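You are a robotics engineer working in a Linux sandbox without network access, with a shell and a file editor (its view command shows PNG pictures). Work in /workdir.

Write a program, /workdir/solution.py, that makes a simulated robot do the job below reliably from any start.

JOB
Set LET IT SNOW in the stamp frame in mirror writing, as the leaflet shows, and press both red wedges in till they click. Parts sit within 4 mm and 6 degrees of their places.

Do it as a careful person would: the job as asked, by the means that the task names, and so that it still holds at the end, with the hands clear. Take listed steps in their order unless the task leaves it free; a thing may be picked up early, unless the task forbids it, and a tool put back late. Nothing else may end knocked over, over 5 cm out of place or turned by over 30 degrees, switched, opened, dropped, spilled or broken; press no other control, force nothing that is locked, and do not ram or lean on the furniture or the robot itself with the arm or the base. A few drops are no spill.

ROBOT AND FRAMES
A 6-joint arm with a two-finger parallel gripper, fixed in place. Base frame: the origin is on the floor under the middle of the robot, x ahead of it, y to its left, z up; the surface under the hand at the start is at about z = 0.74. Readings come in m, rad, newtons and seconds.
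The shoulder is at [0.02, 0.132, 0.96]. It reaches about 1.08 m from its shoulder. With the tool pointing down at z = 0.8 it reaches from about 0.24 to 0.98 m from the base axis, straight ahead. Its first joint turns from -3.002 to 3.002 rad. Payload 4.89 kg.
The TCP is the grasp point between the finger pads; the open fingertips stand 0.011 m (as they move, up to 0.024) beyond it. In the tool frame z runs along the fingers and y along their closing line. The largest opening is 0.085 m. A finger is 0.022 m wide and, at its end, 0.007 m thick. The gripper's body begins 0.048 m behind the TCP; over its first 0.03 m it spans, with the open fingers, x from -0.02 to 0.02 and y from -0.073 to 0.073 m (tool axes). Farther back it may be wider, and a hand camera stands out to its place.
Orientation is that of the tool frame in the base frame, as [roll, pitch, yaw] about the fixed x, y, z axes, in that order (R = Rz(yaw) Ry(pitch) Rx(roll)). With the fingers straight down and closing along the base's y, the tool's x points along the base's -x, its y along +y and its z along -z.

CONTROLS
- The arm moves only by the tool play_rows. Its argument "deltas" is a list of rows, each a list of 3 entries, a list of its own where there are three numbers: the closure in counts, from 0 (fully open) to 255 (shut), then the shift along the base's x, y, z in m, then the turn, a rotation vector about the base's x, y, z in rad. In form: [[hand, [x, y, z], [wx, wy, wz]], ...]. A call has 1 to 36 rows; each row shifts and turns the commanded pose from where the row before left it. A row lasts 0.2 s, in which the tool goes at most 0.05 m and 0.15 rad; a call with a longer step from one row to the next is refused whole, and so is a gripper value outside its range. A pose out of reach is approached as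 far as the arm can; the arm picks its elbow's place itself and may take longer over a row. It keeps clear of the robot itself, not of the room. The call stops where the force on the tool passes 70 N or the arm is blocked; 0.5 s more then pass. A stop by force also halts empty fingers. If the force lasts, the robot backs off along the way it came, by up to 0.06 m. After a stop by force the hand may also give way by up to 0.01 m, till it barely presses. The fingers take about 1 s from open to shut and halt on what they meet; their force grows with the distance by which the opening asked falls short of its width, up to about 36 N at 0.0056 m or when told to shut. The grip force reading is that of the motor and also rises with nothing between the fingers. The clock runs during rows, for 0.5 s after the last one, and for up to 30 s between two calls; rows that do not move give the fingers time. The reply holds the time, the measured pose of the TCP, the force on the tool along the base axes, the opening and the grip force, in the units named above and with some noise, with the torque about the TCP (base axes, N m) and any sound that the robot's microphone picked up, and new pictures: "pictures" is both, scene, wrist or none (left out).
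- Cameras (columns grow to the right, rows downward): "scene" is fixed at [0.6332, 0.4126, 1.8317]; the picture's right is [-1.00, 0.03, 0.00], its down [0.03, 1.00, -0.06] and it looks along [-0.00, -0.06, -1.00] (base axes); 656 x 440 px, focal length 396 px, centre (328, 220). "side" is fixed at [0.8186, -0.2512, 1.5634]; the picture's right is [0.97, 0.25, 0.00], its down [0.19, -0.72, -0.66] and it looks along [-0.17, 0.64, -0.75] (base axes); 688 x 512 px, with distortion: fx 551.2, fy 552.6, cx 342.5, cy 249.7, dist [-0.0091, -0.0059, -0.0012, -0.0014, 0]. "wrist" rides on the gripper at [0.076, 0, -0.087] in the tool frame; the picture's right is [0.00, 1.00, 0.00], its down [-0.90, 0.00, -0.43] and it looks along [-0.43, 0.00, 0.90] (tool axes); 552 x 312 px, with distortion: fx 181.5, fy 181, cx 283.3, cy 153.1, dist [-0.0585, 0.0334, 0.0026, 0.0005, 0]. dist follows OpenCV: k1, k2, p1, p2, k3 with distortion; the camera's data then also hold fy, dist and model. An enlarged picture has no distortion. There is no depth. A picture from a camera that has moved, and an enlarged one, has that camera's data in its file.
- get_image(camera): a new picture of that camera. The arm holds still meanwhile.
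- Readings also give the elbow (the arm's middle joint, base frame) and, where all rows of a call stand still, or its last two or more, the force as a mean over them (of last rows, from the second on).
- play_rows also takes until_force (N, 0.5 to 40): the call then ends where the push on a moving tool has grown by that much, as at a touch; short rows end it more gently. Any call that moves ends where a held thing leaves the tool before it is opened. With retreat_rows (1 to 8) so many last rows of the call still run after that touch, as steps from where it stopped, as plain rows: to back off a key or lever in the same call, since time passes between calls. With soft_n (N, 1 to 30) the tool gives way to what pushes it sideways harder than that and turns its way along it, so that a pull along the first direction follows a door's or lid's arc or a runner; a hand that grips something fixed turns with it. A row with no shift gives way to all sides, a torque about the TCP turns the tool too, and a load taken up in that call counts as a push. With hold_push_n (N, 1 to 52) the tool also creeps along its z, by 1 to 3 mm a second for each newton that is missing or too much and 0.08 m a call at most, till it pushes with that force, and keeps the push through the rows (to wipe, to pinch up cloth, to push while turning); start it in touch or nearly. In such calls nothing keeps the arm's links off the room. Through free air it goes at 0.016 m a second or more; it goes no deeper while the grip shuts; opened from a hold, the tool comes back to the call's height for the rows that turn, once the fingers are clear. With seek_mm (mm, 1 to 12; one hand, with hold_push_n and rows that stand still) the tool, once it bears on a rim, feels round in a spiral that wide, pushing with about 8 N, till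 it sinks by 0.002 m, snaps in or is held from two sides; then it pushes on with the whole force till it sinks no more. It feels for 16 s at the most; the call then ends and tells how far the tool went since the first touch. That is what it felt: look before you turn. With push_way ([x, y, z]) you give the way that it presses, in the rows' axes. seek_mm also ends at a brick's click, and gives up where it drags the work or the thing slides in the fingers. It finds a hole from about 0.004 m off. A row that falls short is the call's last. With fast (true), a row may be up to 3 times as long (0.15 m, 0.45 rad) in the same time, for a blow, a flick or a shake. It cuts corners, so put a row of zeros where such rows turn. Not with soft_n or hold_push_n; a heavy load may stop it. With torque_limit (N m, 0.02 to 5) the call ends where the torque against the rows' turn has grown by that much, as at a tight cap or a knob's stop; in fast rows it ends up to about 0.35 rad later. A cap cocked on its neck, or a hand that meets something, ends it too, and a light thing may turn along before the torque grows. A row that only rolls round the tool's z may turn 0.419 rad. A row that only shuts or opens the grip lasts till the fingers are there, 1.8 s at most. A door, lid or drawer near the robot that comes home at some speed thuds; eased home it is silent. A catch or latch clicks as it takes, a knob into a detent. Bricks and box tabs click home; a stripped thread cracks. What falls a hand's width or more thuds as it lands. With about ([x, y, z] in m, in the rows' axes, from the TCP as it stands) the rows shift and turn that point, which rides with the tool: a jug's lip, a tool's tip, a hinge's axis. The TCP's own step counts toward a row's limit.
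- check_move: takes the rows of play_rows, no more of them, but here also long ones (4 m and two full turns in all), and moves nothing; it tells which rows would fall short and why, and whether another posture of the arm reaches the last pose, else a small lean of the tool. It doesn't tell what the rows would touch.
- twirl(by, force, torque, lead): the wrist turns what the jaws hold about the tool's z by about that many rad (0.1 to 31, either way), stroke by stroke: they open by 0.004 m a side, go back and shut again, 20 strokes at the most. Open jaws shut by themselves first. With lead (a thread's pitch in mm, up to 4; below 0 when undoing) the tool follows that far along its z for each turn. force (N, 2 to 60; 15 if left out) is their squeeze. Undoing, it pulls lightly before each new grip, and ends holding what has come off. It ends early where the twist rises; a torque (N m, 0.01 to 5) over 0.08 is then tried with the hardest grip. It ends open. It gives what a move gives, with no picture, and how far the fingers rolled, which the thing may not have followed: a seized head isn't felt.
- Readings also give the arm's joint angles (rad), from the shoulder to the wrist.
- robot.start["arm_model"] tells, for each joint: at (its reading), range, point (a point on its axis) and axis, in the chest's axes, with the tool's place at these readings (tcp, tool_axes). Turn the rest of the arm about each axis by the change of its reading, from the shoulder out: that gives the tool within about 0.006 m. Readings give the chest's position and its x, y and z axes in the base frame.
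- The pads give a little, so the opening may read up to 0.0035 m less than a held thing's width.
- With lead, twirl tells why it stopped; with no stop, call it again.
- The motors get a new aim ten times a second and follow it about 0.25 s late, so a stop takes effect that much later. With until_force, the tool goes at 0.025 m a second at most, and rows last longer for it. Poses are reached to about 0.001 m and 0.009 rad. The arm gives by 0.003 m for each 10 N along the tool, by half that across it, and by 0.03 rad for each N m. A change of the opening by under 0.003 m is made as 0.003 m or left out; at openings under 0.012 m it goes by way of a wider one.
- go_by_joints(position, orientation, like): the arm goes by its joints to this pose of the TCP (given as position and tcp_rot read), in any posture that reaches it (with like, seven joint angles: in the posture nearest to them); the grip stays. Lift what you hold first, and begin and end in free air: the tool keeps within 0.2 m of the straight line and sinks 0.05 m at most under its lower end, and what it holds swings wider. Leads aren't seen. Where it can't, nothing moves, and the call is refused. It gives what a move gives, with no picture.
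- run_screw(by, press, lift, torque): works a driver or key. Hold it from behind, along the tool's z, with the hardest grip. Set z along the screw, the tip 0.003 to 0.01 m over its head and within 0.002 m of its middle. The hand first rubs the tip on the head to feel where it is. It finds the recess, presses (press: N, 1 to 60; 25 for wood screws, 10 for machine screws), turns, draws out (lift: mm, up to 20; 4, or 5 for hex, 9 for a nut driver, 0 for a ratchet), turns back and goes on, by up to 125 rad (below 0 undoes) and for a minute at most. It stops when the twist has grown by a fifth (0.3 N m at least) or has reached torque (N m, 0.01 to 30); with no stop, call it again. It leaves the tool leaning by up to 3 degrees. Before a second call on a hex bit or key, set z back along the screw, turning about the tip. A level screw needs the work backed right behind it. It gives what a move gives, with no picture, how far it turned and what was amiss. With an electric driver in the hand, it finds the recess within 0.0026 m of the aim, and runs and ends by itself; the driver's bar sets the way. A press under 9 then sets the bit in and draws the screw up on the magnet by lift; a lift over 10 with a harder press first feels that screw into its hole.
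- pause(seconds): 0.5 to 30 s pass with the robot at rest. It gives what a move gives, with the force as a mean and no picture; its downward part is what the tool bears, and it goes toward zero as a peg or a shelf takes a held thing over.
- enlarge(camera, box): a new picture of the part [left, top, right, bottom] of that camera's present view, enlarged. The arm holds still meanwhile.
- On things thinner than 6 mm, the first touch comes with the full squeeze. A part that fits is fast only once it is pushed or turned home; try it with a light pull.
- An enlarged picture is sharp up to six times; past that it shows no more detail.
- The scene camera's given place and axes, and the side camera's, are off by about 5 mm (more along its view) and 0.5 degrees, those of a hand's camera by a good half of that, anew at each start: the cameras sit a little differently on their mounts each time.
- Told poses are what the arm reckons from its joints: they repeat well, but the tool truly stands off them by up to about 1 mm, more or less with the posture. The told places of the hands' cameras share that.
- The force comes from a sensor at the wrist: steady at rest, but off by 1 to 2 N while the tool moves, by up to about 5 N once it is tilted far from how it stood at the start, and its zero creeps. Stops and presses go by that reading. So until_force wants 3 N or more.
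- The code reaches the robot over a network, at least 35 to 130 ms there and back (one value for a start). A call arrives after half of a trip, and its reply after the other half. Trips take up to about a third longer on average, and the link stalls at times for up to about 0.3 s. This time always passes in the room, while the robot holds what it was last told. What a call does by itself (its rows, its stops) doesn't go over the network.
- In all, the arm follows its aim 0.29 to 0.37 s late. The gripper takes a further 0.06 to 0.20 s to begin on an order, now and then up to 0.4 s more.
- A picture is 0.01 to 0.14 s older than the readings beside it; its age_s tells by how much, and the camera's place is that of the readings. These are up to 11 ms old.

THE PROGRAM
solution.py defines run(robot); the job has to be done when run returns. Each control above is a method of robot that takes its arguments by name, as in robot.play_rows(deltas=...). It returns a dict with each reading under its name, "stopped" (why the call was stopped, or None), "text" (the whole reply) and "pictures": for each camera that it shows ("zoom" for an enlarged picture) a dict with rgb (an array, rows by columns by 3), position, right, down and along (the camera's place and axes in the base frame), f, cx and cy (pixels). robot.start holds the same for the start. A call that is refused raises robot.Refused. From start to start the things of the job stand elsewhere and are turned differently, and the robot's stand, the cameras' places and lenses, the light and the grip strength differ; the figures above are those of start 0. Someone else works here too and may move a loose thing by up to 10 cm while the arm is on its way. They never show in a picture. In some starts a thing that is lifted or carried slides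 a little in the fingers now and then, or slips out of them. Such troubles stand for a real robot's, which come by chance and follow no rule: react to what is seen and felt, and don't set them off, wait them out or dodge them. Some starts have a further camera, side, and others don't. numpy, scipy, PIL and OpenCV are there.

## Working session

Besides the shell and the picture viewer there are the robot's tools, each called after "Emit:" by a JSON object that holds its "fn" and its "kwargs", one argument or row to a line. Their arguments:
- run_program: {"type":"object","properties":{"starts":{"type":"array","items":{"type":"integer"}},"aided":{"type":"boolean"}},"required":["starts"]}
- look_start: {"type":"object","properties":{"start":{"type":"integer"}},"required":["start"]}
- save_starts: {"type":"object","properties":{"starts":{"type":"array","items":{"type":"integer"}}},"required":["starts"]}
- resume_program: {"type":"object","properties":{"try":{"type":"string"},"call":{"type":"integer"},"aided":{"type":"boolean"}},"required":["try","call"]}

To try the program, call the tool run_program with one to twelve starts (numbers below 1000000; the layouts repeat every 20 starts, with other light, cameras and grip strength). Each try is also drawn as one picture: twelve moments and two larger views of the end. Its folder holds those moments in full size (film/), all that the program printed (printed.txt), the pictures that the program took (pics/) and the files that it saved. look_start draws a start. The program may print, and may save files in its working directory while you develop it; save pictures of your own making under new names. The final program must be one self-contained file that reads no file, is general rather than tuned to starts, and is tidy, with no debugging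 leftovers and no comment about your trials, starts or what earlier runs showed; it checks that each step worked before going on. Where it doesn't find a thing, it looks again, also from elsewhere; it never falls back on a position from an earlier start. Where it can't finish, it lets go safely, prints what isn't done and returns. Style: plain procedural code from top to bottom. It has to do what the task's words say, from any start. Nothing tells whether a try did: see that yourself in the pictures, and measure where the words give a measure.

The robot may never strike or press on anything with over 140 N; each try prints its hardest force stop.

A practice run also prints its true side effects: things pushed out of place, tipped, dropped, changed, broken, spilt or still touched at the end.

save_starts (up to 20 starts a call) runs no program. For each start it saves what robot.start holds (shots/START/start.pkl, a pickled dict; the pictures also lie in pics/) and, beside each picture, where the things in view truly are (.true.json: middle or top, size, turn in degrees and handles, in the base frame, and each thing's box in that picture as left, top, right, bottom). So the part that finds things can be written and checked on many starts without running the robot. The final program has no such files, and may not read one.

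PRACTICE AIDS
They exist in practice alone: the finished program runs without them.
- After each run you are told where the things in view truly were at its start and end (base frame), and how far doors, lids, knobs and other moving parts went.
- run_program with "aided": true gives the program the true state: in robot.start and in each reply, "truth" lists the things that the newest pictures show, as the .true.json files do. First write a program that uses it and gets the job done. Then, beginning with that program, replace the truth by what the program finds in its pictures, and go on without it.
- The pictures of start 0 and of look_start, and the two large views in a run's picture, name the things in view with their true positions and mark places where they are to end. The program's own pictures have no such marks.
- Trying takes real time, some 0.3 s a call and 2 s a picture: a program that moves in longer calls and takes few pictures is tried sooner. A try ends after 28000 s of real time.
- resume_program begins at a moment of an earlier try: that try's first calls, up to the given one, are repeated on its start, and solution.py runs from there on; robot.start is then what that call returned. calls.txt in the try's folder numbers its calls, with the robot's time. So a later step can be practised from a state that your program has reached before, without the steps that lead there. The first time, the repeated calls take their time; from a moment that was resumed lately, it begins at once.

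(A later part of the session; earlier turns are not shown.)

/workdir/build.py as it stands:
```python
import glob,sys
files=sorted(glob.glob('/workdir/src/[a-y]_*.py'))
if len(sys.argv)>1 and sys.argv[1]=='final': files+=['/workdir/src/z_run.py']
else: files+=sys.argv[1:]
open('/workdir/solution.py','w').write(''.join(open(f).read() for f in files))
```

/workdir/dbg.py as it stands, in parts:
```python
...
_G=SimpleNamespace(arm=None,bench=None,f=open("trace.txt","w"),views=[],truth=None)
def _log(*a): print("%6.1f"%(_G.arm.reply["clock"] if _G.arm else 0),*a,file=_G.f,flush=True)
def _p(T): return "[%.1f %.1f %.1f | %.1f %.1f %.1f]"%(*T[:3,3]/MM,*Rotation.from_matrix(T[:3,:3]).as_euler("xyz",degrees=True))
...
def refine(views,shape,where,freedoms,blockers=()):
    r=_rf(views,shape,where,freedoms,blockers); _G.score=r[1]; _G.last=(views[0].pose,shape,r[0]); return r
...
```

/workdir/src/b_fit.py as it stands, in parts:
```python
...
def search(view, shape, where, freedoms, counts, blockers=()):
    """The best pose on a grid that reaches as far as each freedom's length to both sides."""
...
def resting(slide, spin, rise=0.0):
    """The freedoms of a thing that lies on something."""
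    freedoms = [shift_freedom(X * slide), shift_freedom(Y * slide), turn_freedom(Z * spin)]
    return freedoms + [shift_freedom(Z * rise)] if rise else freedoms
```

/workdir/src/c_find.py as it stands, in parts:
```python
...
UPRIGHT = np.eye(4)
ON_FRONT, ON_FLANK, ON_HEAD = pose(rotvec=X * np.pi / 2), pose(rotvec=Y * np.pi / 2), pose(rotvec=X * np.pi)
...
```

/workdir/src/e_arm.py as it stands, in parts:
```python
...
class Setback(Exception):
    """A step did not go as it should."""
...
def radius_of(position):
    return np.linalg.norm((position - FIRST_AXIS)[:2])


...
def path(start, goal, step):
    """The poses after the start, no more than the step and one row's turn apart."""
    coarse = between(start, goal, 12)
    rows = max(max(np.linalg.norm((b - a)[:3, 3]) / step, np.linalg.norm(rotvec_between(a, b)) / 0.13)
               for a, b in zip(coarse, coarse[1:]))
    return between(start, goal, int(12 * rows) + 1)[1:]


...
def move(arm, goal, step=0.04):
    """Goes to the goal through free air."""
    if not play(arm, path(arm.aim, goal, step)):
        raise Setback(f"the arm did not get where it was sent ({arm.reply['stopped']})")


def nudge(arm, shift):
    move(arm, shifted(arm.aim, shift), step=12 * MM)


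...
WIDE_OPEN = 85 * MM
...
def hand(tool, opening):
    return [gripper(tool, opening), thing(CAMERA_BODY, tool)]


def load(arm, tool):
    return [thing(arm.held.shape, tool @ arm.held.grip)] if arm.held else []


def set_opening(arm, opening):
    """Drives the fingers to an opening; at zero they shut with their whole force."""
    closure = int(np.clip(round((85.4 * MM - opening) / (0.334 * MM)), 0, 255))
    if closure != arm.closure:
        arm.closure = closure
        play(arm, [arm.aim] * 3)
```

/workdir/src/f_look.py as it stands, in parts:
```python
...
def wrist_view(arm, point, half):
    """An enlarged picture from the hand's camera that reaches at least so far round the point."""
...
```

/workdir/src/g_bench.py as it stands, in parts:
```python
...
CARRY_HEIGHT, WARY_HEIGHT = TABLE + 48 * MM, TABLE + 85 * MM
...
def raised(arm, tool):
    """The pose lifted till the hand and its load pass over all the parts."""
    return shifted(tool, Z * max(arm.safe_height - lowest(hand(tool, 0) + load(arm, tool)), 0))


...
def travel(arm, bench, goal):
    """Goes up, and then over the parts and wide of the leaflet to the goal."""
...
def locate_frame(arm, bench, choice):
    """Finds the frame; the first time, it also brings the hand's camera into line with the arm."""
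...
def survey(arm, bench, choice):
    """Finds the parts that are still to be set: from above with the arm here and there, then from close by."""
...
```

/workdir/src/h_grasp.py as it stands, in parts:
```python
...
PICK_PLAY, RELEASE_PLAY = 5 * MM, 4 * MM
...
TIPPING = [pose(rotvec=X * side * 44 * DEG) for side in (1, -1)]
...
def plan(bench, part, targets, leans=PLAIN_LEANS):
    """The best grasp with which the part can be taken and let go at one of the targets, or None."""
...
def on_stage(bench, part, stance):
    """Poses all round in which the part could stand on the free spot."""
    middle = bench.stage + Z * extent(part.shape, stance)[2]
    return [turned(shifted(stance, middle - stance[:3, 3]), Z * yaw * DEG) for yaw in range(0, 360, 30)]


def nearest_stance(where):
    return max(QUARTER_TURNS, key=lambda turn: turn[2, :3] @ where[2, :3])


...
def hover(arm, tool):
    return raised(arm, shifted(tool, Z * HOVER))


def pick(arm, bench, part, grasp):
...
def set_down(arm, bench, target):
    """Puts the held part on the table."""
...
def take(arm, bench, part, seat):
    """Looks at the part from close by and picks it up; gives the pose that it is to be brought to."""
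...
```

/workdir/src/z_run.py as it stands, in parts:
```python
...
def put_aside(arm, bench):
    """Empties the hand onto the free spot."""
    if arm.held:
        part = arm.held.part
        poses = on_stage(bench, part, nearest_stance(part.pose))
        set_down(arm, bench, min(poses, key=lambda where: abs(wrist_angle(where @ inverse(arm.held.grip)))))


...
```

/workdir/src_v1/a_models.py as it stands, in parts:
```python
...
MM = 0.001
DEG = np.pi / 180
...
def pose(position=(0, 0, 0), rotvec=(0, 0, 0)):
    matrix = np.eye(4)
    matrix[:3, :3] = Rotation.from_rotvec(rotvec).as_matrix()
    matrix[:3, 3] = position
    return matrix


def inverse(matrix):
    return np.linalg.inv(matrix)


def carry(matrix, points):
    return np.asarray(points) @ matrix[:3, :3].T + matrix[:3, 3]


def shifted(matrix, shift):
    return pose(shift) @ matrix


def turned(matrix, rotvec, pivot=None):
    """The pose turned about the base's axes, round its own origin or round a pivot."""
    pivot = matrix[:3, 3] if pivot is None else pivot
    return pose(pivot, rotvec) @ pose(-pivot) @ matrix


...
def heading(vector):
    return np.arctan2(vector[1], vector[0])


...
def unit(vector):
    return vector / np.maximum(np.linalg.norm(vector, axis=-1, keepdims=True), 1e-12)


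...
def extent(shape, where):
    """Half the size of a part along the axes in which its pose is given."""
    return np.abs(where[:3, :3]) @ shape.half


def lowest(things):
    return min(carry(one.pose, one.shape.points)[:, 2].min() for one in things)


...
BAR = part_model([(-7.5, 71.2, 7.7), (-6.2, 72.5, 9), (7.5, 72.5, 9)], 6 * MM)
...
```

```bash
cd /workdir && sed -n 1,22p runs/030_start71/trace.txt | cut -c1-190; echo ----; awk '$1>270 && $1<540' runs/030_start70/trace.txt | cut -c1-190; echo; awk '$1>800 && $1<850' runs/030_start70/trace.txt | cut -c1-190; cat show.py dev.py
```

```text
   8.0 sight [593.7 -221.7 746.0 | 0.0 0.0 -92.2] [123.8 125.4 110. ] 
  17.4   feel True short [ 0.5 -0.6 -9.7] F [ 0.1 -0.8  0.6] tips [-0.5  0.7 -0.3]
  18.8 floor 745.9749412396836
  40.2 calib n 6 median 0.10 max 0.84 [ 4.6  0.5  1.8  5.   2.5 -1.   2.8  4.   1.7]
  40.2 calibrated [596.5 -217.7 746.0 | 0.0 0.0 -92.1] [76.1 3.6 -84.5 | -25.2 0.1 89.9] 
  40.2  frame #17 0.92 d [-0.1 0.0 0.0 | 0.0 0.0 -0.0]
  65.7 survey N:1.00 W:0.99 sno:0.99 L:0.99 S:0.99 T:0.99 I:0.98 sno:0.98 O:0.95 T:0.95 E:0.90 bla:0.92 bar:0.93 bar:0.87 wed:0.97 wed:0.73 trays 2 leaflet 1 stage [ 435.  -216.8  740. ]
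  65.7 review  []
  65.7 == fill L [61.2 42.0 12.5 | 0.0 0.0 0.0]
  65.7  plan 0.1s grip [-0.0 0.0 25.7 | -180.0 0.0 -90.0] cost 0.7 w 24 room 6.3 wrist -1.8 seat
  73.3  inspect #36 L 0.99 [528.0 46.3 757.3 | 0.0 0.0 0.7] moved [-2.4 -1.1  4.8] 
  73.3  plan 0.1s grip [-0.0 0.0 25.7 | 180.0 0.0 -90.0] cost 0.7 w 24 room 6.4 wrist -1.8 seat
  80.3   feel False short [-0.4  0.2  0.2] F [ 0.4 -0.1 -0.5] tips [-260.6  -78.7   12.6]
  84.0 !! pick Setback the L did not come to lie between the fingers #36
  97.8 sight [596.5 -217.6 746.0 | 0.0 0.0 -92.1] [119.2 121.  106. ] 
  97.8  frame #47 0.94 d [0.1 -0.2 0.0 | 0.0 0.0 0.0]
 100.7 survey N:0.99 sno:0.99 W:0.99 L:0.99 S:0.99 T:0.97 I:0.97 sno:0.97 O:0.96 T:0.96 E:0.93 bla:0.87 bar:0.94 bar:0.87 wed:0.96 wed:0.73 trays 2 leaflet 1 stage [ 434.8 -216.9  740. ]
 100.7 review  []
 100.7 == fill L [61.2 42.0 12.5 | 0.0 0.0 0.0]
 100.7  plan 0.1s grip [-0.0 0.0 25.2 | -180.0 0.0 -180.0] cost 0.7 w 30 room 14.5 wrist -0.2 seat
 120.5  inspect #57 L 0.98 [531.2 75.7 757.3 | 0.0 0.0 1.5] moved [-1.1 -0.4  0. ] 
 120.5  plan 0.1s grip [0.0 -0.0 25.2 | 180.0 0.0 180.0] cost 0.7 w 30 room 14.5 wrist -0.1 seat
----
 272.7   feel False short [-0.2  0.4 -0.6] F [-0.2 -0.1 -0.5] tips [-311.7  130.3   10.3]
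 274.6  picked w 18.0 [0.2, -0.3, -0.2]
 281.8 !! play Setback the bar slipped out of the fingers #65
 296.2 sight [654.3 419.4 746.0 | 0.0 0.0 -41.0] [116.7 117.4 105.7] 
 296.2  frame #83 0.82 d [0.1 -0.1 0.0 | 0.0 0.0 -0.0]
 300.0 survey sno:0.99 N:0.99 W:0.96 sno:0.96 O:0.90 S:0.82 bar:0.98 bar:0.80 wed:0.99 wed:0.97 trays 2 leaflet 1 stage [482.7 298.2 740. ]
 300.0  plan 2.7s grip [-40.0 0.0 22.6 | -90.0 0.0 0.0] cost 2.3 w 15 room 0.7 wrist 1.1 STAGE
 334.1  STRAY1 2.9s bar bar 0.81 [649.1 429.3 761.0 | -91.3 4.9 -34.4] 
 334.1  inspect #103 bar 0.62 [649.1 429.3 761.0 | -91.3 4.9 -34.4] moved [-0.6 -1.4  6.1] 
 334.1  plan 2.3s grip [-40.0 -0.0 22.6 | 90.0 0.0 180.0] cost 2.3 w 15 room 2.5 wrist 1.1 STAGE
 348.2   feel False short [-0.   0.2  0.3] F [-0.4 -0.1  0.3] tips [-50.2  -0.6  16.6]
 350.1  picked w 15.1 [-0.3, 0.4, 0.2]
 354.8  load #104 0.67 d [-1.1 -0.5  0.9] [-0.  -0.5  0. ] 
 357.8   feel False short [-0.3  0.6  0.2] F [-0.7 -0.5 -0.5] held [-49.8 -204.6 10.7 | -90.2 0.1 71.1]
 360.8   feel True short [-0.4  0.2 -6.5] F [-0.3  0.4  0.1] held [-49.5 -204.0 1.8 | -90.3 -0.5 71.1]
 368.3 survey sno:0.99 N:0.99 W:0.98 sno:0.96 O:0.92 S:0.82 bar:0.98 bar:0.86 wed:0.99 wed:0.97 trays 2 leaflet 1 stage [566.3 283.8 740. ]
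 388.0  frame #121 0.87 d [-0.2 0.1 0.0 | 0.0 0.0 -0.0]
 388.0 review L#122:0.92 E#123:0.79 T#124:0.78 bl#125:0.98 I#126:0.76 T#127:0.85  []
 388.0 == fill bar [0.0 18.0 7.5 | 0.0 0.0 0.0]
 388.0  plan 1.4s grip [-0.0 -0.0 26.1 | -90.0 0.0 0.0] cost 1.1 w 15 room 10.7 wrist -0.2 STAGE
 404.9  STRAY2 3.0s bar bar 0.84 [482.0 297.9 748.5 | -90.5 -0.1 30.3] 
 404.9  inspect #131 bar 0.71 [482.0 297.9 748.5 | -90.5 -0.1 30.3] moved [-1.   2.  -0.5] 
 404.9  plan 1.3s grip [0.0 0.0 26.1 | 90.0 0.0 180.0] cost 1.1 w 15 room 10.0 wrist -0.2 STAGE
 420.3   feel False short [ 0.5 -1.2  0.1] F [-0.5 -0.5  0. ] tips [ -50.4 -203.5    4.3]
 422.1  picked w 14.9 [-0.4, -0.2, -0.1]
 426.2  load #132 0.82 d [-0.8 -0.3  0.7] [-0.  -1.7  0. ] 
 429.2   feel False short [ 0.  -0.2  0.5] F [ 0.   1.1 -0.8] held [22.9 -160.0 13.1 | -44.1 0.3 71.2]
 431.8   feel True short [-0.1 -0.5 -8.3] F [0.5 0.6 0.4] held [23.0 -159.6 6.0 | -44.0 0.0 71.1]
 436.6  plan 0.4s grip [-0.0 0.0 27.6 | -180.0 0.0 -180.0] cost 1.8 w 18 room 1.0 wrist -0.2 seat
 455.1  STRAY3 3.0s bar bar 0.87 [559.9 294.1 749.4 | -89.0 -0.0 -148.6] 
 455.1  inspect #136 bar 0.04 [559.9 294.1 749.4 | -89.0 -0.0 -148.6] moved [-6.4 10.3 -2.2] 
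 455.1  plan 1.4s grip [0.0 -0.0 26.1 | 90.0 0.0 0.0] cost 1.1 w 15 room 10.8 wrist -0.2 STAGE
 469.4   feel False short [-0.5 -0.8 -1. ] F [-0.7 -0.4 -0.5] tips [  11.8 -155.7    6.3]
 471.2  picked w 14.9 [-0.6, 0.6, -0.4]
 475.3  load #137 0.87 d [-0.2  0.   3.8] [ 0.  -0.4 -0. ] 
 478.3   feel False short [-0.7  0.3  0.6] F [-0.2 -0.2 -0.2] held [23.6 -160.1 13.0 | -44.2 0.2 -108.6]
 481.6   feel True short [-0.9 -0.4 -5. ] F [-0.3  0.4  0.1] held [23.9 -159.6 2.8 | -43.7 0.3 -109.1]
 486.5  plan 0.4s grip [0.0 -0.0 27.6 | -180.0 0.0 0.0] cost 1.8 w 18 room 1.0 wrist -0.3 seat
 492.6  inspect #138 bar 0.74 [563.5 289.9 747.5 | 0.0 0.0 -149.7] moved [-2.8  6.1 -4.1] 
 492.6  plan 0.3s grip [0.0 -0.0 21.1 | 180.0 0.0 0.0] cost 0.7 w 18 room 4.3 wrist -0.2 seat
 500.3   feel False short [-0.3  0.7  0.7] F [-0.3  0.4 -0.4] tips [  17.  -157.9   -2.3]
 502.1  picked w 18.0 [-0.6, 0.5, 0.1]
 506.6  frame #139 0.79 d [0.3 0.1 0.0 | 0.0 0.0 0.1]
 506.6  load #140 0.92 d [-0.2 -0.1  3.5] [-0.  -1.1 -0. ] 
 511.9   feel False short [-0.5 -0.2  0.2] F [-0.3  0.3 -0.6] held [0.6 1.2 7.8 | 0.1 0.2 -179.9]
 522.3   feel False short [-0.2 -0.2 -0.6] F [-0.7 -0.7  1.9] tips [  0.2 -17.8   8.6]
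 525.9   feel True short [-0.4  2.8 -0.9] F [-0.8 -1.9  2.3] tips [0.4 3.2 9. ]
 531.0  seat bar #141 0.90/0.90 True bar [-0.3 -0.6 0.0 | 0.0 0.0 -0.2] 
 531.0 == fill snowflake [61.2 -6.0 12.5 | 0.0 0.0 0.0]
 531.0  plan 0.1s grip [-0.0 -0.0 25.7 | -180.0 0.0 -90.0] cost 0.7 w 24 room 13.2 wrist -0.0 seat
 534.6  inspect #142 snowflake 0.97 [589.0 640.4 757.3 | 0.0 0.0 132.1] moved [2.3 1.1 0. ] 
 534.6  plan 0.1s grip [-0.0 -0.0 25.7 | -180.0 0.0 90.0] cost 0.7 w 24 room 13.0 wrist -0.0 seat

 803.8  load #173 0.82 d [ 0.2 -0.1  0.6] [ 0.   0.7 -0. ] 
 806.9   feel False short [1.2 0.3 1.2] F [ 1.1  1.3 -0.3] held [21.8 -160.0 12.9 | -0.2 0.0 -109.0]
 809.5   feel True short [ 1.   0.4 -7.7] F [0.9 1.1 0.1] held [22.0 -160.1 5.8 | -0.2 0.0 -109.0]
 813.1  plan 0.2s grip [0.0 -0.0 29.1 | 180.0 0.0 -0.0] cost 1.1 w 16 room 16.7 wrist -0.2 seat
 831.6  STRAY4 2.2s wedge wedge 0.57 [565.7 284.0 751.6 | -1.1 0.7 -150.5] 
 831.6  inspect #177 wedge 0.56 [565.7 284.0 751.6 | -1.1 0.7 -150.5] moved [-0.6  0.2 -0.4] 
 831.6  plan 0.2s grip [0.0 -0.0 29.1 | 180.0 0.0 0.0] cost 1.1 w 16 room 15.8 wrist -0.2 seat
 843.4   feel False short [ 0.2  0.4 -0.1] F [-0.6  0.2 -0.9] tips [  22.3 -160.6   10.6]
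 845.2  picked w 15.6 [-0.3, 0.0, -0.5]
 849.9  frame #178 0.82 d [0.1 0.0 0.0 | 0.0 0.0 -0.1]
 849.9  load #179 0.89 d [-0.2 -0.1  0.6] [0.  0.8 0. ] 
exec(open('/workdir/dev.py').read())
import sys
V=views(sys.argv[1]); ns=[int(a) for a in sys.argv[2:]]
save([draw(V[n].rgb,V[n].view,[(V[n].shape,V[n].where,'%d %s'%(n,V[n].tag))]) for n in ns],cols=min(3,len(ns)))
import pickle,glob,json,time
for f in sorted(glob.glob('/workdir/src/[a-y]_*.py')): exec(compile(open(f).read(),f,'exec'))
def toolT(p): T=pose(p[0]); T[:3,:3]=p[1]; return T
def draw(rgb,view,items,scale=1):
    im=cv2.resize(rgb,None,fx=scale,fy=scale,interpolation=cv2.INTER_CUBIC) if scale!=1 else rgb.copy()
    im=np.ascontiguousarray(im)
    for shape,where,label in items:
        e=edge_profiles(view,shape,where,1*MM,())
        if e is None: continue
        for p in e.pixels: cv2.circle(im,tuple(((p*scale-.5)*16).astype(int)),14,(0,255,255),-1,cv2.LINE_AA,4)
        if label: cv2.putText(im,label,tuple((e.pixels.min(0)*scale).astype(int)),0,0.5,(255,255,0),1,cv2.LINE_AA)
    return im
def save(ims,f='/workdir/pics/a.png',cols=3):
    h=max(i.shape[0] for i in ims);w=max(i.shape[1] for i in ims);rows=-(-len(ims)//cols)
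    W=np.zeros((h*rows,w*cols,3),np.uint8)
    for j,i in enumerate(ims): W[(j//cols)*h:(j//cols)*h+i.shape[0],(j%cols)*w:(j%cols)*w+i.shape[1]]=i
    cv2.imwrite(f,W[...,::-1])
np.set_printoptions(precision=3,suppress=True,linewidth=160)
def survey(s):
    whole,P,truth,tool=pickle.load(open(f'/workdir/data/survey{s}.pkl','rb'))
    T=json.load(open(f'/workdir/shots/{s}/pics/000_scene.true.json'))['things']
    return whole,make_view(whole,P),T
def rundir(r): return glob.glob(f'/workdir/runs/{r}*')[0] if '_' not in r else '/workdir/runs/'+r
def scene(r,n):
    j,P,f,c,F=pickle.load(open(rundir(r)+f'/scene{n}.pkl','rb')); rgb=cv2.imdecode(j,1)[...,::-1].astype(np.float32)/100
    return SimpleNamespace(rgb=np.maximum(rgb,.02),pose=P,f=f,centre=c,size=np.array(rgb.shape[1::-1])),F
def views(r):
    out={}
    for tag,n,pic,P,shape,where,tool,w,col,*more in pickle.load(open(rundir(r)+'/views.pkl','rb')):
        pic=dict(pic,rgb=np.ascontiguousarray(cv2.imdecode(pic['rgb'],1)[...,::-1]))
        out[n]=SimpleNamespace(tag=tag,rgb=pic['rgb'],view=make_view(pic,P,col),shape=globals()[shape],where=where,tool=tool,w=w,more=more); out[n].view.hand=[gripper(tool,w)]
    return out
```

```bash
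cd /workdir && grep -h "slipped out" runs/*/printed.txt | sort | uniq -c; ls runs | wc -l; grep -l "slipped out" runs/*/printed.txt | tr '\n' ' '; python3 show.py 030_start70 131 132 137 138 140 141; cp pics/a.png pics/b.png; cat explib.py | head -40; cat pre6.py
```

```text
      1 Setback: the E slipped out of the fingers.
      1 Setback: the I slipped out of the fingers.
      1 Setback: the T slipped out of the fingers.
      7 Setback: the bar slipped out of the fingers.
      1 Setback: the blank slipped out of the fingers.
      1 Setback: the part slipped out of the fingers.
      1 Setback: the stamp slipped out of the fingers.
      2 Setback: the wedge slipped out of the fingers.
102
runs/022_start29/printed.txt runs/023_start40/printed.txt runs/024_start41/printed.txt runs/027_start42/printed.txt runs/027_start45/printed.txt runs/027_start46/printed.txt runs/027_start49/printed.txt runs/029_start53/printed.txt runs/030_start65/printed.txt runs/030_start70/printed.txt runs/030_start72/printed.txt import numpy as np, pickle
from scipy.spatial.transform import Rotation as Rot
class Arm:
    def __init__(s,robot):
        s.r=robot; s.last=robot.start; s.hand=0; s.log=[]
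    def pose(s):
        return np.array(s.last["position"]), Rot.from_euler("xyz",s.last["tcp_rot"]).as_matrix()
    def rows(s,rows,**k):
        s.last=s.r.play_rows(deltas=rows,**k); return s.last
    def go(s,p,R=None,step=0.04,hand=None,still=1,**k):
        if hand is not None: s.hand=hand
        p0,R0=s.pose(); R=R0 if R is None else R
        d=np.array(p)-p0; w=Rot.from_matrix(R@R0.T).as_rotvec()
        n=max(1,int(np.ceil(max(np.linalg.norm(d)/step,np.linalg.norm(w)/0.14))))
        rows=[[s.hand,list(d/n),list(w/n)]]*n+[[s.hand,[0,0,0],[0,0,0]]]*still
        for i in range(0,len(rows),36): s.rows(rows[i:i+36],**k)
        return s.last
    def grip(s,h):
        s.hand=h; return s.rows([[h,[0,0,0],[0,0,0]]]*2)
    def zoom(s,cam,box,tag=""):
        r=s.r.enlarge(camera=cam,box=box); s.log.append((tag,{k:v for k,v in r.items()},s.pose())); return r
    def shot(s,cam,tag=""):
        r=s.r.get_image(camera=cam); s.log.append((tag,{k:v for k,v in r.items()},s.pose())); return r
    def save(s,f="log.pkl"): pickle.dump(s.log,open(f,"wb"))
    def say(s,t=""):
        l=s.last; print(t,"t=%.1f"%l["clock"],l["position"],l["tcp_rot"],"F",l["wrist_force"],"M",l["moment"],"w",l["grip_width"],l["grip_force"],l["stopped"])
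def down(yaw):
    c,s=np.cos(yaw),np.sin(yaw)
    return np.array([[c,s,0],[s,-c,0],[0,0,-1.0]])
def thing(r,name,k=0): return [t for t in r["truth"] if t["name"]==name][k]
def look_at(a,P,half,tag="",cam="wrist"):
    c=a.camdata()
    d=np.array(P)-c["position"]; z=d@c["along"]
    u=c["cx"]+c["f"]*(d@c["right"])/z; v=c["cy"]+c["f"]*(d@c["down"])/z
    h=c["f"]*half/z; w=h*552/312
    return a.zoom("wrist",[max(0,int(u-w)),max(0,int(v-h)),min(552,int(u+w)),min(312,int(v+h))],tag)
def camdata(s):
    p,R=s.pose()
    return dict(position=p+R@[0.0763,0,-0.086],right=R@[0,1,0],down=R@[-.9023,0,-.4311],along=R@[-.4311,0,.9023],f=181.5,cx=283.3,cy=153.1)
Arm.camdata=camdata

_ms=make_seats
def make_seats():
    s=_ms()
    for x in s[:6]: x.filled,x.confirmed=x.home,True
    return s
_run2=run
def run(robot):
    r=robot.get_image(camera="scene"); w=robot.get_image(camera="wrist")
    robot.start["pictures"]={"scene":r["pictures"]["scene"],"wrist":w["pictures"]["wrist"]}
    _run2(robot)
```

View /workdir/pics/b.png

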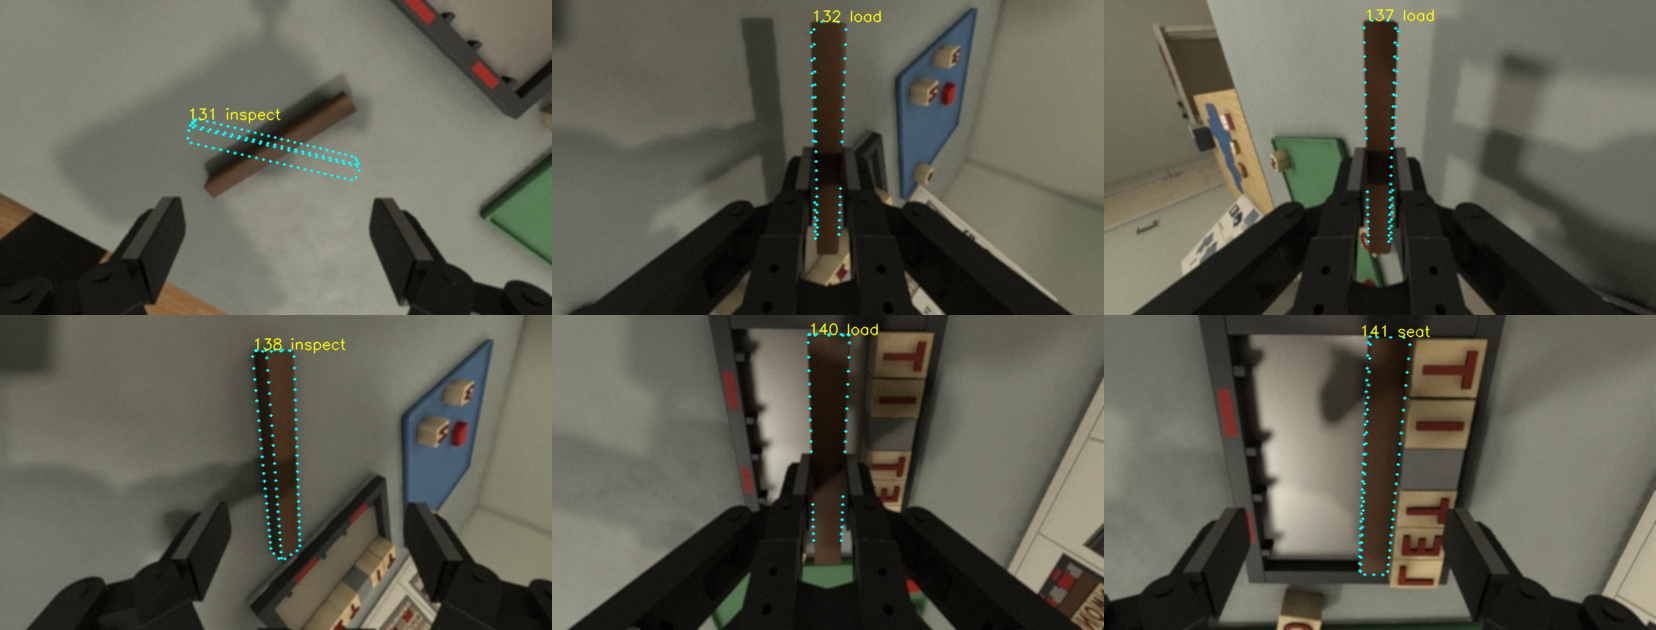

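```bash
cd /workdir && python3 - <<'E'
import json
T=json.load(open('shots/0/pics/000_scene.true.json'))
for t in T['things']:
    if 'bar' in t['name'] or 'blank' in t['name']: print(t)
E
cp -r src src_v2
python3 - <<'E'
import sys; sys.path.insert(0,'/workdir')
from ed import *
print(open('/workdir/ed.py').read())
E
cat > x5.py <<'E'


# ======== experiment: tip a bar round and round, look at it closely ========
_L=[]
def let_go(arm, play):
    width, arm.held = max(arm.held.width, arm.reply["grip_width"]), None
    tipping = abs(arm.aim[2, 1]) > 0.5
    set_opening(arm, width + (RELEASE_PLAY if tipping else play))
    if tipping:
        move(arm, shifted(arm.aim, -unit(arm.aim[:3, 2] * [1, 1, 0]) * 25 * MM), step=5*MM)
    move(arm, hover(arm, arm.aim), step=8 * MM)
def _close(arm,bench,part,tag):
    for x in ((0,60,-60) if part.shape is BAR else (0,)):
        p=carry(part.pose,X*x*MM)
        v=wrist_view(arm,p,20*MM if part.shape is BAR else 24*MM)
        _L.append((tag,part.family,x,_G.pic,v.pose,arm.table_colour,arm.tool,part.pose,_G.truth,bench.frame))
def do_job(arm,bench,choice):
    put_aside(arm,bench); locate_frame(arm,bench,choice); survey(arm,bench,choice)
    arm.safe_height=CARRY_HEIGHT
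    if choice>0: return []
    part=min([p for p in bench.parts if p.family=="bar"],key=lambda p:radius_of(p.pose[:3,3]))
    set_down(arm,bench,take(arm,bench,part,None))
    roll=0
    for k in range(9):
        stance=pose(rotvec=X*(roll+46)*DEG)
        targets=on_stage(bench,part,stance)
        g=plan(bench,part,targets)
        _log("roll",roll,"plan",g and (g.cost,_p(g.grip)))
        if g is None: break
        travel(arm,bench,hover(arm,g.tool)); set_opening(arm,WIDE_OPEN)
        view=wrist_view(arm,part.pose[:3,3],0.1)
        w=search(view,BAR,part.pose,resting(14*MM,6*DEG),(21,21,7)); w,sc=refine([view],BAR,w,resting(2*MM,2*DEG))
        part.pose=w
        t=min(_G.truth,key=lambda t:np.linalg.norm(np.array(t["centre"])-w[:3,3]))
        _log("SEEN",roll,"%.2f"%sc,_p(w),t["centre"],t["size"])
        _close(arm,bench,part,roll%360)
        if k==8: break
        g=plan(bench,part,targets); bench.tried=[]
        pick(arm,bench,part,g); set_down(arm,bench,g.target)
        roll+=90
        w=part.pose@pose(rotvec=X*44*DEG); w[:3,3]+=-part.pose[:3,0][[1,0,2]]*[-1,1,0]*7*MM; w[2,3]=bench.stage[2]+extent(BAR,w)[2]; part.pose=w
    pickle.dump(_L,open("close.pkl","wb"))
    return []
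E
python3 build.py src/z_run.py dbg.py x5.py
```

```text
{'name': 'blank spacer', 'centre': [0.829, 0.205, 0.757], 'size': [0.024, 0.03, 0.024], 'yaw': -161.0, 'tilt': 0, 'foot_top_z': [0.745, 0.769], 'box': [247, 169, 260, 184]}
{'name': 'spacing bar', 'centre': [0.51, 0.722, 0.752], 'size': [0.145, 0.018, 0.015], 'yaw': 139.0, 'tilt': 0, 'foot_top_z': [0.745, 0.76], 'box': [353, 344, 399, 385]}
{'name': 'spacing bar', 'centre': [0.948, 0.258, 0.752], 'size': [0.145, 0.018, 0.015], 'yaw': -44.0, 'tilt': 0, 'foot_top_z': [0.745, 0.76], 'box': [190, 176, 233, 217]}
def sub(f,a,b):
    f='/workdir/'+f; s=open(f).read(); assert s.count(a)==1,(f,a,s.count(a)); open(f,'w').write(s.replace(a,b))
def put(f,start,end,new):
    f='/workdir/'+f; s=open(f).read(); assert s.count(start)==1,(f,start,s.count(start)); a=s.index(start); b=s.index(end,a+1) if end else len(s)
    open(f,'w').write(s[:a]+new+s[b:])
```

Emit:
{"fn": "run_program", "kwargs": {
  "starts": [3,9],
  "aided": true
}}

```text
start 3: the program ran to its end; ended at 166 s after 127 calls; force stops 0; side effects: none; picture: runs/031_start3/film.png
truly, at the start (base frame, m): stamp frame middle [0.623, 0.393, 0.749], turned 133.0 degrees; letter l stamp middle [0.393, 0.494, 0.759], turned 46.0 degrees; letter e stamp middle [0.842, 0.148, 0.759], turned -34.0 degrees; letter t stamp middle [0.309, 0.581, 0.759], turned 45.0 degrees; blank spacer middle [0.697, 0.14, 0.757], turned 138.0 degrees; letter i stamp middle [0.806, 0.113, 0.759], turned -131.0 degrees; letter t stamp middle [0.29, 0.487, 0.759], turned 125.0 degrees; snowflake stamp middle [0.43, 0.464, 0.759], turned -131.0 degrees; letter s stamp middle [0.788, 0.045, 0.759], turned 96.0 degrees; letter n stamp middle [0.351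, 0.424, 0.759], turned -130.0 degrees; letter o stamp middle [0.7, 0.215, 0.759], turned 89.0 degrees; letter w stamp middle [0.368, 0.537, 0.759], turned -128.0 degrees; snowflake stamp middle [0.771, 0.218, 0.759], turned 128.0 degrees; spacing bar middle [0.432, 0.586, 0.752], turned -49.0 degrees; spacing bar middle [0.843, 0.233, 0.752], turned -37.0 degrees; locking wedge middle [0.475, 0.482, 0.753], turned 76.0 degrees
truly, at the end (base frame, m): stamp frame middle [0.623, 0.393, 0.749], turned 133.0 degrees; letter l stamp middle [0.393, 0.494, 0.759], turned 46.0 degrees; letter e stamp middle [0.842, 0.148, 0.759], turned -34.0 degrees; letter t stamp middle [0.309, 0.581, 0.759], turned 45.0 degrees; blank spacer middle [0.697, 0.14, 0.757], turned 138.0 degrees; letter i stamp middle [0.806, 0.113, 0.759], turned -131.0 degrees; letter t stamp middle [0.29, 0.487, 0.759], turned 125.0 degrees; snowflake stamp middle [0.43, 0.464, 0.759], turned -131.0 degrees; letter s stamp middle [0.788, 0.045, 0.759], turned 96.0 degrees; letter n stamp middle [0.351, 0.424, 0.759], turned -130.0 degrees; letter o stamp middle [0.7, 0.215, 0.759], turned 89.0 degrees; letter w stamp middle [0.368, 0.537, 0.759], turned -128.0 degrees; snowflake stamp middle [0.771, 0.218, 0.759], turned 128.0 degrees; spacing bar middle [0.474, 0.292, 0.748], turned -150.0 degrees; spacing bar middle [0.843, 0.233, 0.752], turned -37.0 degrees; locking wedge middle [0.475, 0.482, 0.753], turned 76.0 degrees
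Setback: the fingers met something beside the bar.
Not done: the L is not in its place; the E is not in its place; the T is not in its place; the blank is not in its place; the I is not in its place; the T is not in its place; the bar is not in its place; the snowflake is not in its place; the S is not in its place; the N is not in its place; the O is not in its place; the W is not in its place; the snowflake is not in its place; the bar is not in its place; the wedge is not in its place; the wedge is not in its place; a wedge has not clicked; a wedge has not clicked.

start 9: the program ran to its end; ended at 164 s after 116 calls; force stops 0; side effects: none; picture: runs/031_start9/film.png
truly, at the start (base frame, m): stamp frame middle [0.646, 0.357, 0.749], turned -46.0 degrees; letter l stamp middle [0.442, 0.446, 0.759], turned -25.0 degrees; letter e stamp middle [0.862, 0.04, 0.759], turned 72.0 degrees; letter t stamp middle [0.354, 0.551, 0.759], turned -168.0 degrees; blank spacer middle [0.851, 0.133, 0.757], turned 39.0 degrees; letter i stamp middle [0.776, 0.138, 0.759], turned -102.0 degrees; letter t stamp middle [0.396, 0.395, 0.759], turned 71.0 degrees; snowflake stamp middle [0.327, 0.497, 0.759], turned 56.0 degrees; letter s stamp middle [0.746, 0.034, 0.759], turned 130.0 degrees; letter n stamp middle [0.468, 0.398, 0.759], turned -154.0 degrees; letter o stamp middle [0.708, 0.226, 0.754], turned -30.0 degrees; letter w stamp middle [0.474, 0.511, 0.759], turned -128.0 degrees; snowflake stamp middle [0.691, 0.096, 0.759], turned 60.0 degrees; spacing bar middle [0.496, 0.566, 0.752], turned -58.0 degrees; spacing bar middle [0.89, 0.151, 0.752], turned -50.0 degrees; locking wedge middle [0.554, 0.492, 0.757], turned 46.0 degrees
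truly, at the end (base frame, m): stamp frame middle [0.646, 0.357, 0.749], turned -46.0 degrees; letter l stamp middle [0.442, 0.446, 0.759], turned -25.0 degrees; letter e stamp middle [0.862, 0.04, 0.759], turned 72.0 degrees; letter t stamp middle [0.354, 0.551, 0.759], turned -168.0 degrees; blank spacer middle [0.851, 0.133, 0.757], turned 39.0 degrees; letter i stamp middle [0.776, 0.138, 0.759], turned -102.0 degrees; letter t stamp middle [0.396, 0.395, 0.759], turned 71.0 degrees; snowflake stamp middle [0.327, 0.497, 0.759], turned 56.0 degrees; letter s stamp middle [0.746, 0.034, 0.759], turned 130.0 degrees; letter n stamp middle [0.502, 0.457, 0.759], turned -162.0 degrees; letter o stamp middle [0.708, 0.226, 0.754], turned -30.0 degrees; letter w stamp middle [0.474, 0.511, 0.759], turned -128.0 degrees; snowflake stamp middle [0.691, 0.096, 0.759], turned 60.0 degrees; spacing bar middle [0.52, 0.218, 0.748], turned -150.0 degrees; spacing bar middle [0.89, 0.151, 0.752], turned -50.0 degrees; locking wedge middle [0.554, 0.492, 0.757], turned 46.0 degrees
Setback: the fingers met something beside the bar.
Not done: the L is not in its place; the E is not in its place; the T is not in its place; the blank is not in its place; the I is not in its place; the T is not in its place; the bar is not in its place; the snowflake is not in its place; the S is not in its place; the N is not in its place; the O is not in its place; the W is not in its place; the snowflake is not in its place; the bar is not in its place; the wedge is not in its place; the wedge is not in its place; a wedge has not clicked; a wedge has not clicked.
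```

```bash
cd /workdir && for s in 3 9; do awk '$1>80' runs/031_start$s/trace.txt | cut -c1-190 | head -40; echo; done; python3 - <<'E'
import pickle,glob
for f in sorted(glob.glob('/workdir/runs/02[479]_*/stray*.pkl')):
    try: v,fam,g,fl,kn,r,T,F=pickle.load(open(f,'rb'))
    except Exception as e: print(f,e); continue
    import numpy as np
    if fam in('bar','blank') and T:
        t=min(T,key=lambda t:np.linalg.norm(np.array(t['centre'])-r[:3,3])); print(f[14:],fam,t['name'],t['tilt'],round(np.degrees(np.arccos(r[2,2]))))
E
```

```text
  80.5  load #28 0.85 d [-0.4 -0.3 -0.4] [ 0.  -1.3 -0. ] vs spacing bar d=[ 1.6 -0.2  0.3] yaw 0.0
  83.5   feel False short [1.5 0.4 0.6] F [-0.3 -0.3  0.3] held [24.6 177.7 8.9 | -0.0 -0.0 -103.1]
  86.0   feel True short [ 1.5  1.  -9.1] F [ 0.1 -0.4  1. ] held [24.6 177.0 2.6 | -0.1 -0.3 -103.1]
  89.5 roll 0 plan (1.7777777777777777, '[-0.0 -0.0 27.6 | 180.0 0.0 180.0]')
  93.9 SEEN 0 0.95 [477.2 290.3 747.5 | 0.0 0.0 30.7] [0.477, 0.29, 0.748] [0.145, 0.018, 0.015]
 101.7   feel False short [ 0.1  0.2 -0.4] F [ 0.1 -0.2  0.4] tips [ 25.1 177.5   5.3]
 103.3  picked w 17.8 [0.0, 0.3, 0.8]
 107.2  load #33 0.80 d [-0.8 -0.2  0.6] [ 0.  -2.7  0. ] vs spacing bar d=[ 1.8  0.9 -0.6] yaw -2.2
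 110.0   feel False short [-0.3  0.3  0.5] F [0.1 0.  1.3] held [26.4 177.9 13.2 | 45.9 0.3 -103.2]
 112.3   feel True short [-0.1  0.4 -8.7] F [ 0.5 -0.2  1.4] held [26.2 177.8 6.4 | 45.9 0.1 -103.1]
 117.4 roll 90 plan (1.0666666666666667, '[-0.0 0.0 26.1 | -90.0 0.0 180.0]')
 123.1 SEEN 90 0.25 [482.7 279.4 749.0 | 90.0 -0.0 30.0] [0.474, 0.292, 0.748] [0.145, 0.018, 0.015]
 130.9   feel True short [-0.1  0.2 -4. ] F [-0.1 -0.   1.3] tips [ 13.4 180.9   8.9]
 130.9 !! pick Setback the fingers met something beside the bar #37
 142.1 sight [624.1 393.2 746.0 | 0.0 0.0 133.2] [137.7 136.2 128. ] vs stamp frame d=[ 1.1  0.2 -3. ] yaw 0.2
 142.1  frame #48 0.91 d [0.0 0.0 0.0 | 0.0 0.0 -0.0]
 160.5 survey sno:0.99 T:0.99 W:0.99 N:0.99 L:0.99 I:0.99 E:0.99 S:0.97 O:0.96 sno:0.93 bla:0.94 bar:0.97 bar:0.95 wed:0.98 wed:0.94 T:0.99 trays 2 leaflet 1 stage [486.1 223.9 740. ]

  83.3  load #28 0.92 d [-0.4  0.1  4.2] [-0.  1.  0.] vs spacing bar d=[ 0.8  0.1 -4.4] yaw 0.4
  85.9   feel False short [-0.2 -0.5  0.3] F [-0.7 -0.2  1. ] held [20.6 -188.2 9.2 | -0.2 0.1 46.4]
  89.2   feel True short [-0.3 -0.7 -4.4] F [-0.7  0.5  0.7] held [20.7 -188.1 -2.1 | -0.2 0.2 46.4]
  92.6 roll 0 plan (1.7777777777777777, '[0.0 0.0 27.6 | 180.0 0.0 180.0]')
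  97.1 SEEN 0 0.95 [523.8 211.8 747.4 | 0.0 0.0 -0.1] [0.524, 0.212, 0.748] [0.145, 0.018, 0.015]
 104.7   feel False short [0.3 0.2 0.2] F [-0.6  0.8  0. ] tips [  19.9 -188.5    4.7]
 106.4  picked w 18.0 [0.1, 1.5, 0.7]
 110.4  load #33 0.97 d [-0.2  0.1  2.3] [ 0.  -0.8 -0. ] vs spacing bar d=[-0.5  1.3 -2. ] yaw -0.7
 113.3   feel False short [ 0.9 -0.4  0.4] F [-1.8  2.9 -1.3] held [19.5 -188.2 13.3 | 45.9 0.1 76.2]
 116.0   feel True short [ 1.  -0.4 -6. ] F [-1.6  2.6 -0.6] held [19.4 -188.1 3.7 | 46.0 -0.4 76.4]
 121.4 roll 90 plan (1.0666666666666667, '[-0.0 0.0 26.1 | -90.0 0.0 180.0]')
 127.3 SEEN 90 0.33 [511.1 194.5 748.9 | 90.0 0.0 29.8] [0.52, 0.218, 0.748] [0.145, 0.018, 0.015]
 135.6   feel True short [ 0.2  0.2 -3.9] F [-0.4  0.3  1.2] tips [  23.7 -209.7    8.8]
 135.6 !! pick Setback the fingers met something beside the bar #37
 147.3 sight [646.4 356.3 745.9 | 0.0 0.0 -46.4] [105.2 106.1 102. ] vs stamp frame d=[ 0.4 -0.7 -3.1] yaw -0.4
 147.3  frame #48 0.89 d [0.2 -0.0 0.0 | 0.0 0.0 -0.0]
 150.9 survey W:0.99 N:0.99 L:0.99 T:0.98 E:0.93 S:0.93 sno:0.92 sno:0.91 I:0.90 T:0.85 O:0.77 bla:0.98 bar:0.99 bar:0.86 wed:0.99 wed:0.97 trays 2 leaflet 1 stage [435.8 298.4 739.9]

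024_start57/stray1.pkl blank blank spacer 90 91
024_start57/stray2.pkl blank blank spacer 90 90
024_start57/stray3.pkl bar spacing bar 91 91
024_start57/stray4.pkl bar spacing bar 90 90
024_start57/stray5.pkl bar spacing bar 90 92
027_start45/stray4.pkl bar spacing bar 90 90
027_start46/stray2.pkl bar spacing bar 91 90
027_start46/stray3.pkl bar spacing bar 90 90
027_start48/stray5.pkl bar spacing bar 12 11
027_start49/stray3.pkl blank blank spacer 0 0
029_start52/stray1.pkl blank blank spacer 90 91
029_start52/stray2.pkl blank blank spacer 90 91
029_start53/stray4.pkl bar spacing bar 7 8
029_start54/stray1.pkl blank blank spacer 90 91
029_start60/stray1.pkl blank blank spacer 54 53
029_start60/stray2.pkl blank blank spacer 54 53
029_start60/stray3.pkl blank blank spacer 90 91
029_start60/stray4.pkl blank blank spacer 90 91
029_start60/stray5.pkl blank blank spacer 180 180
029_start60/stray6.pkl blank blank spacer 90 91
```

```bash
cd /workdir && cat > x5.py <<'E'


# ======== experiment: tip a bar, look at it closely ========
_L=[]
def let_go(arm, play):
    width, arm.held = max(arm.held.width, arm.reply["grip_width"]), None
    tipping = abs(arm.aim[2, 1]) > 0.5
    set_opening(arm, width + (RELEASE_PLAY if tipping else play))
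    if tipping:
        move(arm, shifted(arm.aim, -unit(arm.aim[:3, 2] * [1, 1, 0]) * 25 * MM), step=5*MM)
    move(arm, hover(arm, arm.aim), step=8 * MM)
def _tr(part): return min(_G.truth,key=lambda t:np.linalg.norm(np.array(t["centre"])-part.pose[:3,3]))
def _close(arm,bench,part,tag):
    for x in ((0,62,-62) if part.shape is BAR else (0,)):
        p=carry(part.pose,X*x*MM)
        v=wrist_view(arm,p,20*MM if part.shape is BAR else 24*MM)
        _L.append((tag,part.family,x,_G.pic,v.pose,arm.table_colour,arm.tool,part.pose,_tr(part),bench.frame))
def _see(arm,bench,part,tag):
    g=plan(bench,part,on_stage(bench,part,nearest_stance(part.pose)))
    travel(arm,bench,hover(arm,g.tool)); set_opening(arm,WIDE_OPEN)
    view=wrist_view(arm,part.pose[:3,3],0.1)
    t=_tr(part); 
    if not(abs(t["tilt"]-90)<5 or t["tilt"]<5 or t["tilt"]>175): raise Setback("odd")
    st=UPRIGHT if t["tilt"]<5 else ON_HEAD if t["tilt"]>175 else ON_FRONT
    w=pose(t["centre"],Z*t["yaw"]*DEG)@st
    w[2,3]=bench.stage[2]+extent(BAR,w)[2]
    part.pose=w
    g=plan(bench,part,on_stage(bench,part,nearest_stance(part.pose)))
    travel(arm,bench,hover(arm,g.tool))
    view=wrist_view(arm,part.pose[:3,3],0.1)
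    w=search(view,BAR,part.pose,resting(3*MM,2*DEG),(9,9,5)); w,sc=refine([view],BAR,w,resting(2*MM,2*DEG))
    part.pose=w
    _log("SEEN",tag,"%.2f"%sc,_p(w),t["centre"],t["yaw"],"tilt",t["tilt"])
    _close(arm,bench,part,tag)
    return t["tilt"]
def do_job(arm,bench,choice):
    put_aside(arm,bench); locate_frame(arm,bench,choice); survey(arm,bench,choice)
    arm.safe_height=CARRY_HEIGHT
    if choice>0: return []
    part=min([p for p in bench.parts if p.family=="bar"],key=lambda p:radius_of(p.pose[:3,3]))
    set_down(arm,bench,take(arm,bench,part,None))
    for k in range(10):
        tilt=_see(arm,bench,part,k); bench.tried=[]
        pickle.dump(_L,open("close.pkl","wb"))
        if tilt<5:
            g=plan(bench,part,on_stage(bench,part,pose(rotvec=X*46*DEG)))
            pick(arm,bench,part,g)
            tool=turned(g.target,g.target[:3,0]*32*DEG)@inverse(g.grip)
            travel(arm,bench,raised(arm,tool))
            move(arm,shifted(tool,Z*(bench.stage[2]+4*MM-lowest(hand(tool,30*MM)))),step=10*MM)
            part.pose=arm.tool@arm.held.grip; arm.held=None
            set_opening(arm,24*MM); move(arm,shifted(arm.aim,-unit(arm.aim[:3,2]*[1,1,0])*25*MM),step=5*MM); nudge(arm,Z*30*MM)
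            part.pose=pose(np.r_[part.pose[:2,3],bench.stage[2]+8*MM],Z*heading(part.pose[:3,0])); bench.parts.append(part)
        else:
            st=[pose(rotvec=X*s*134*DEG) for s in (1,-1)] if tilt>175 else TIPPING
            g=plan(bench,part,[w for s in st for w in on_stage(bench,part,s)])
            _log("TIP from",tilt,g and (g.cost,_p(g.grip),_p(g.target)))
            pick(arm,bench,part,g); set_down(arm,bench,g.target)
            part.pose=pose(np.r_[part.pose[:2,3],bench.stage[2]+8*MM],Z*heading(part.pose[:3,0]))
    return []
E
python3 build.py src/z_run.py dbg.py x5.py
```

```text
(no output)
```

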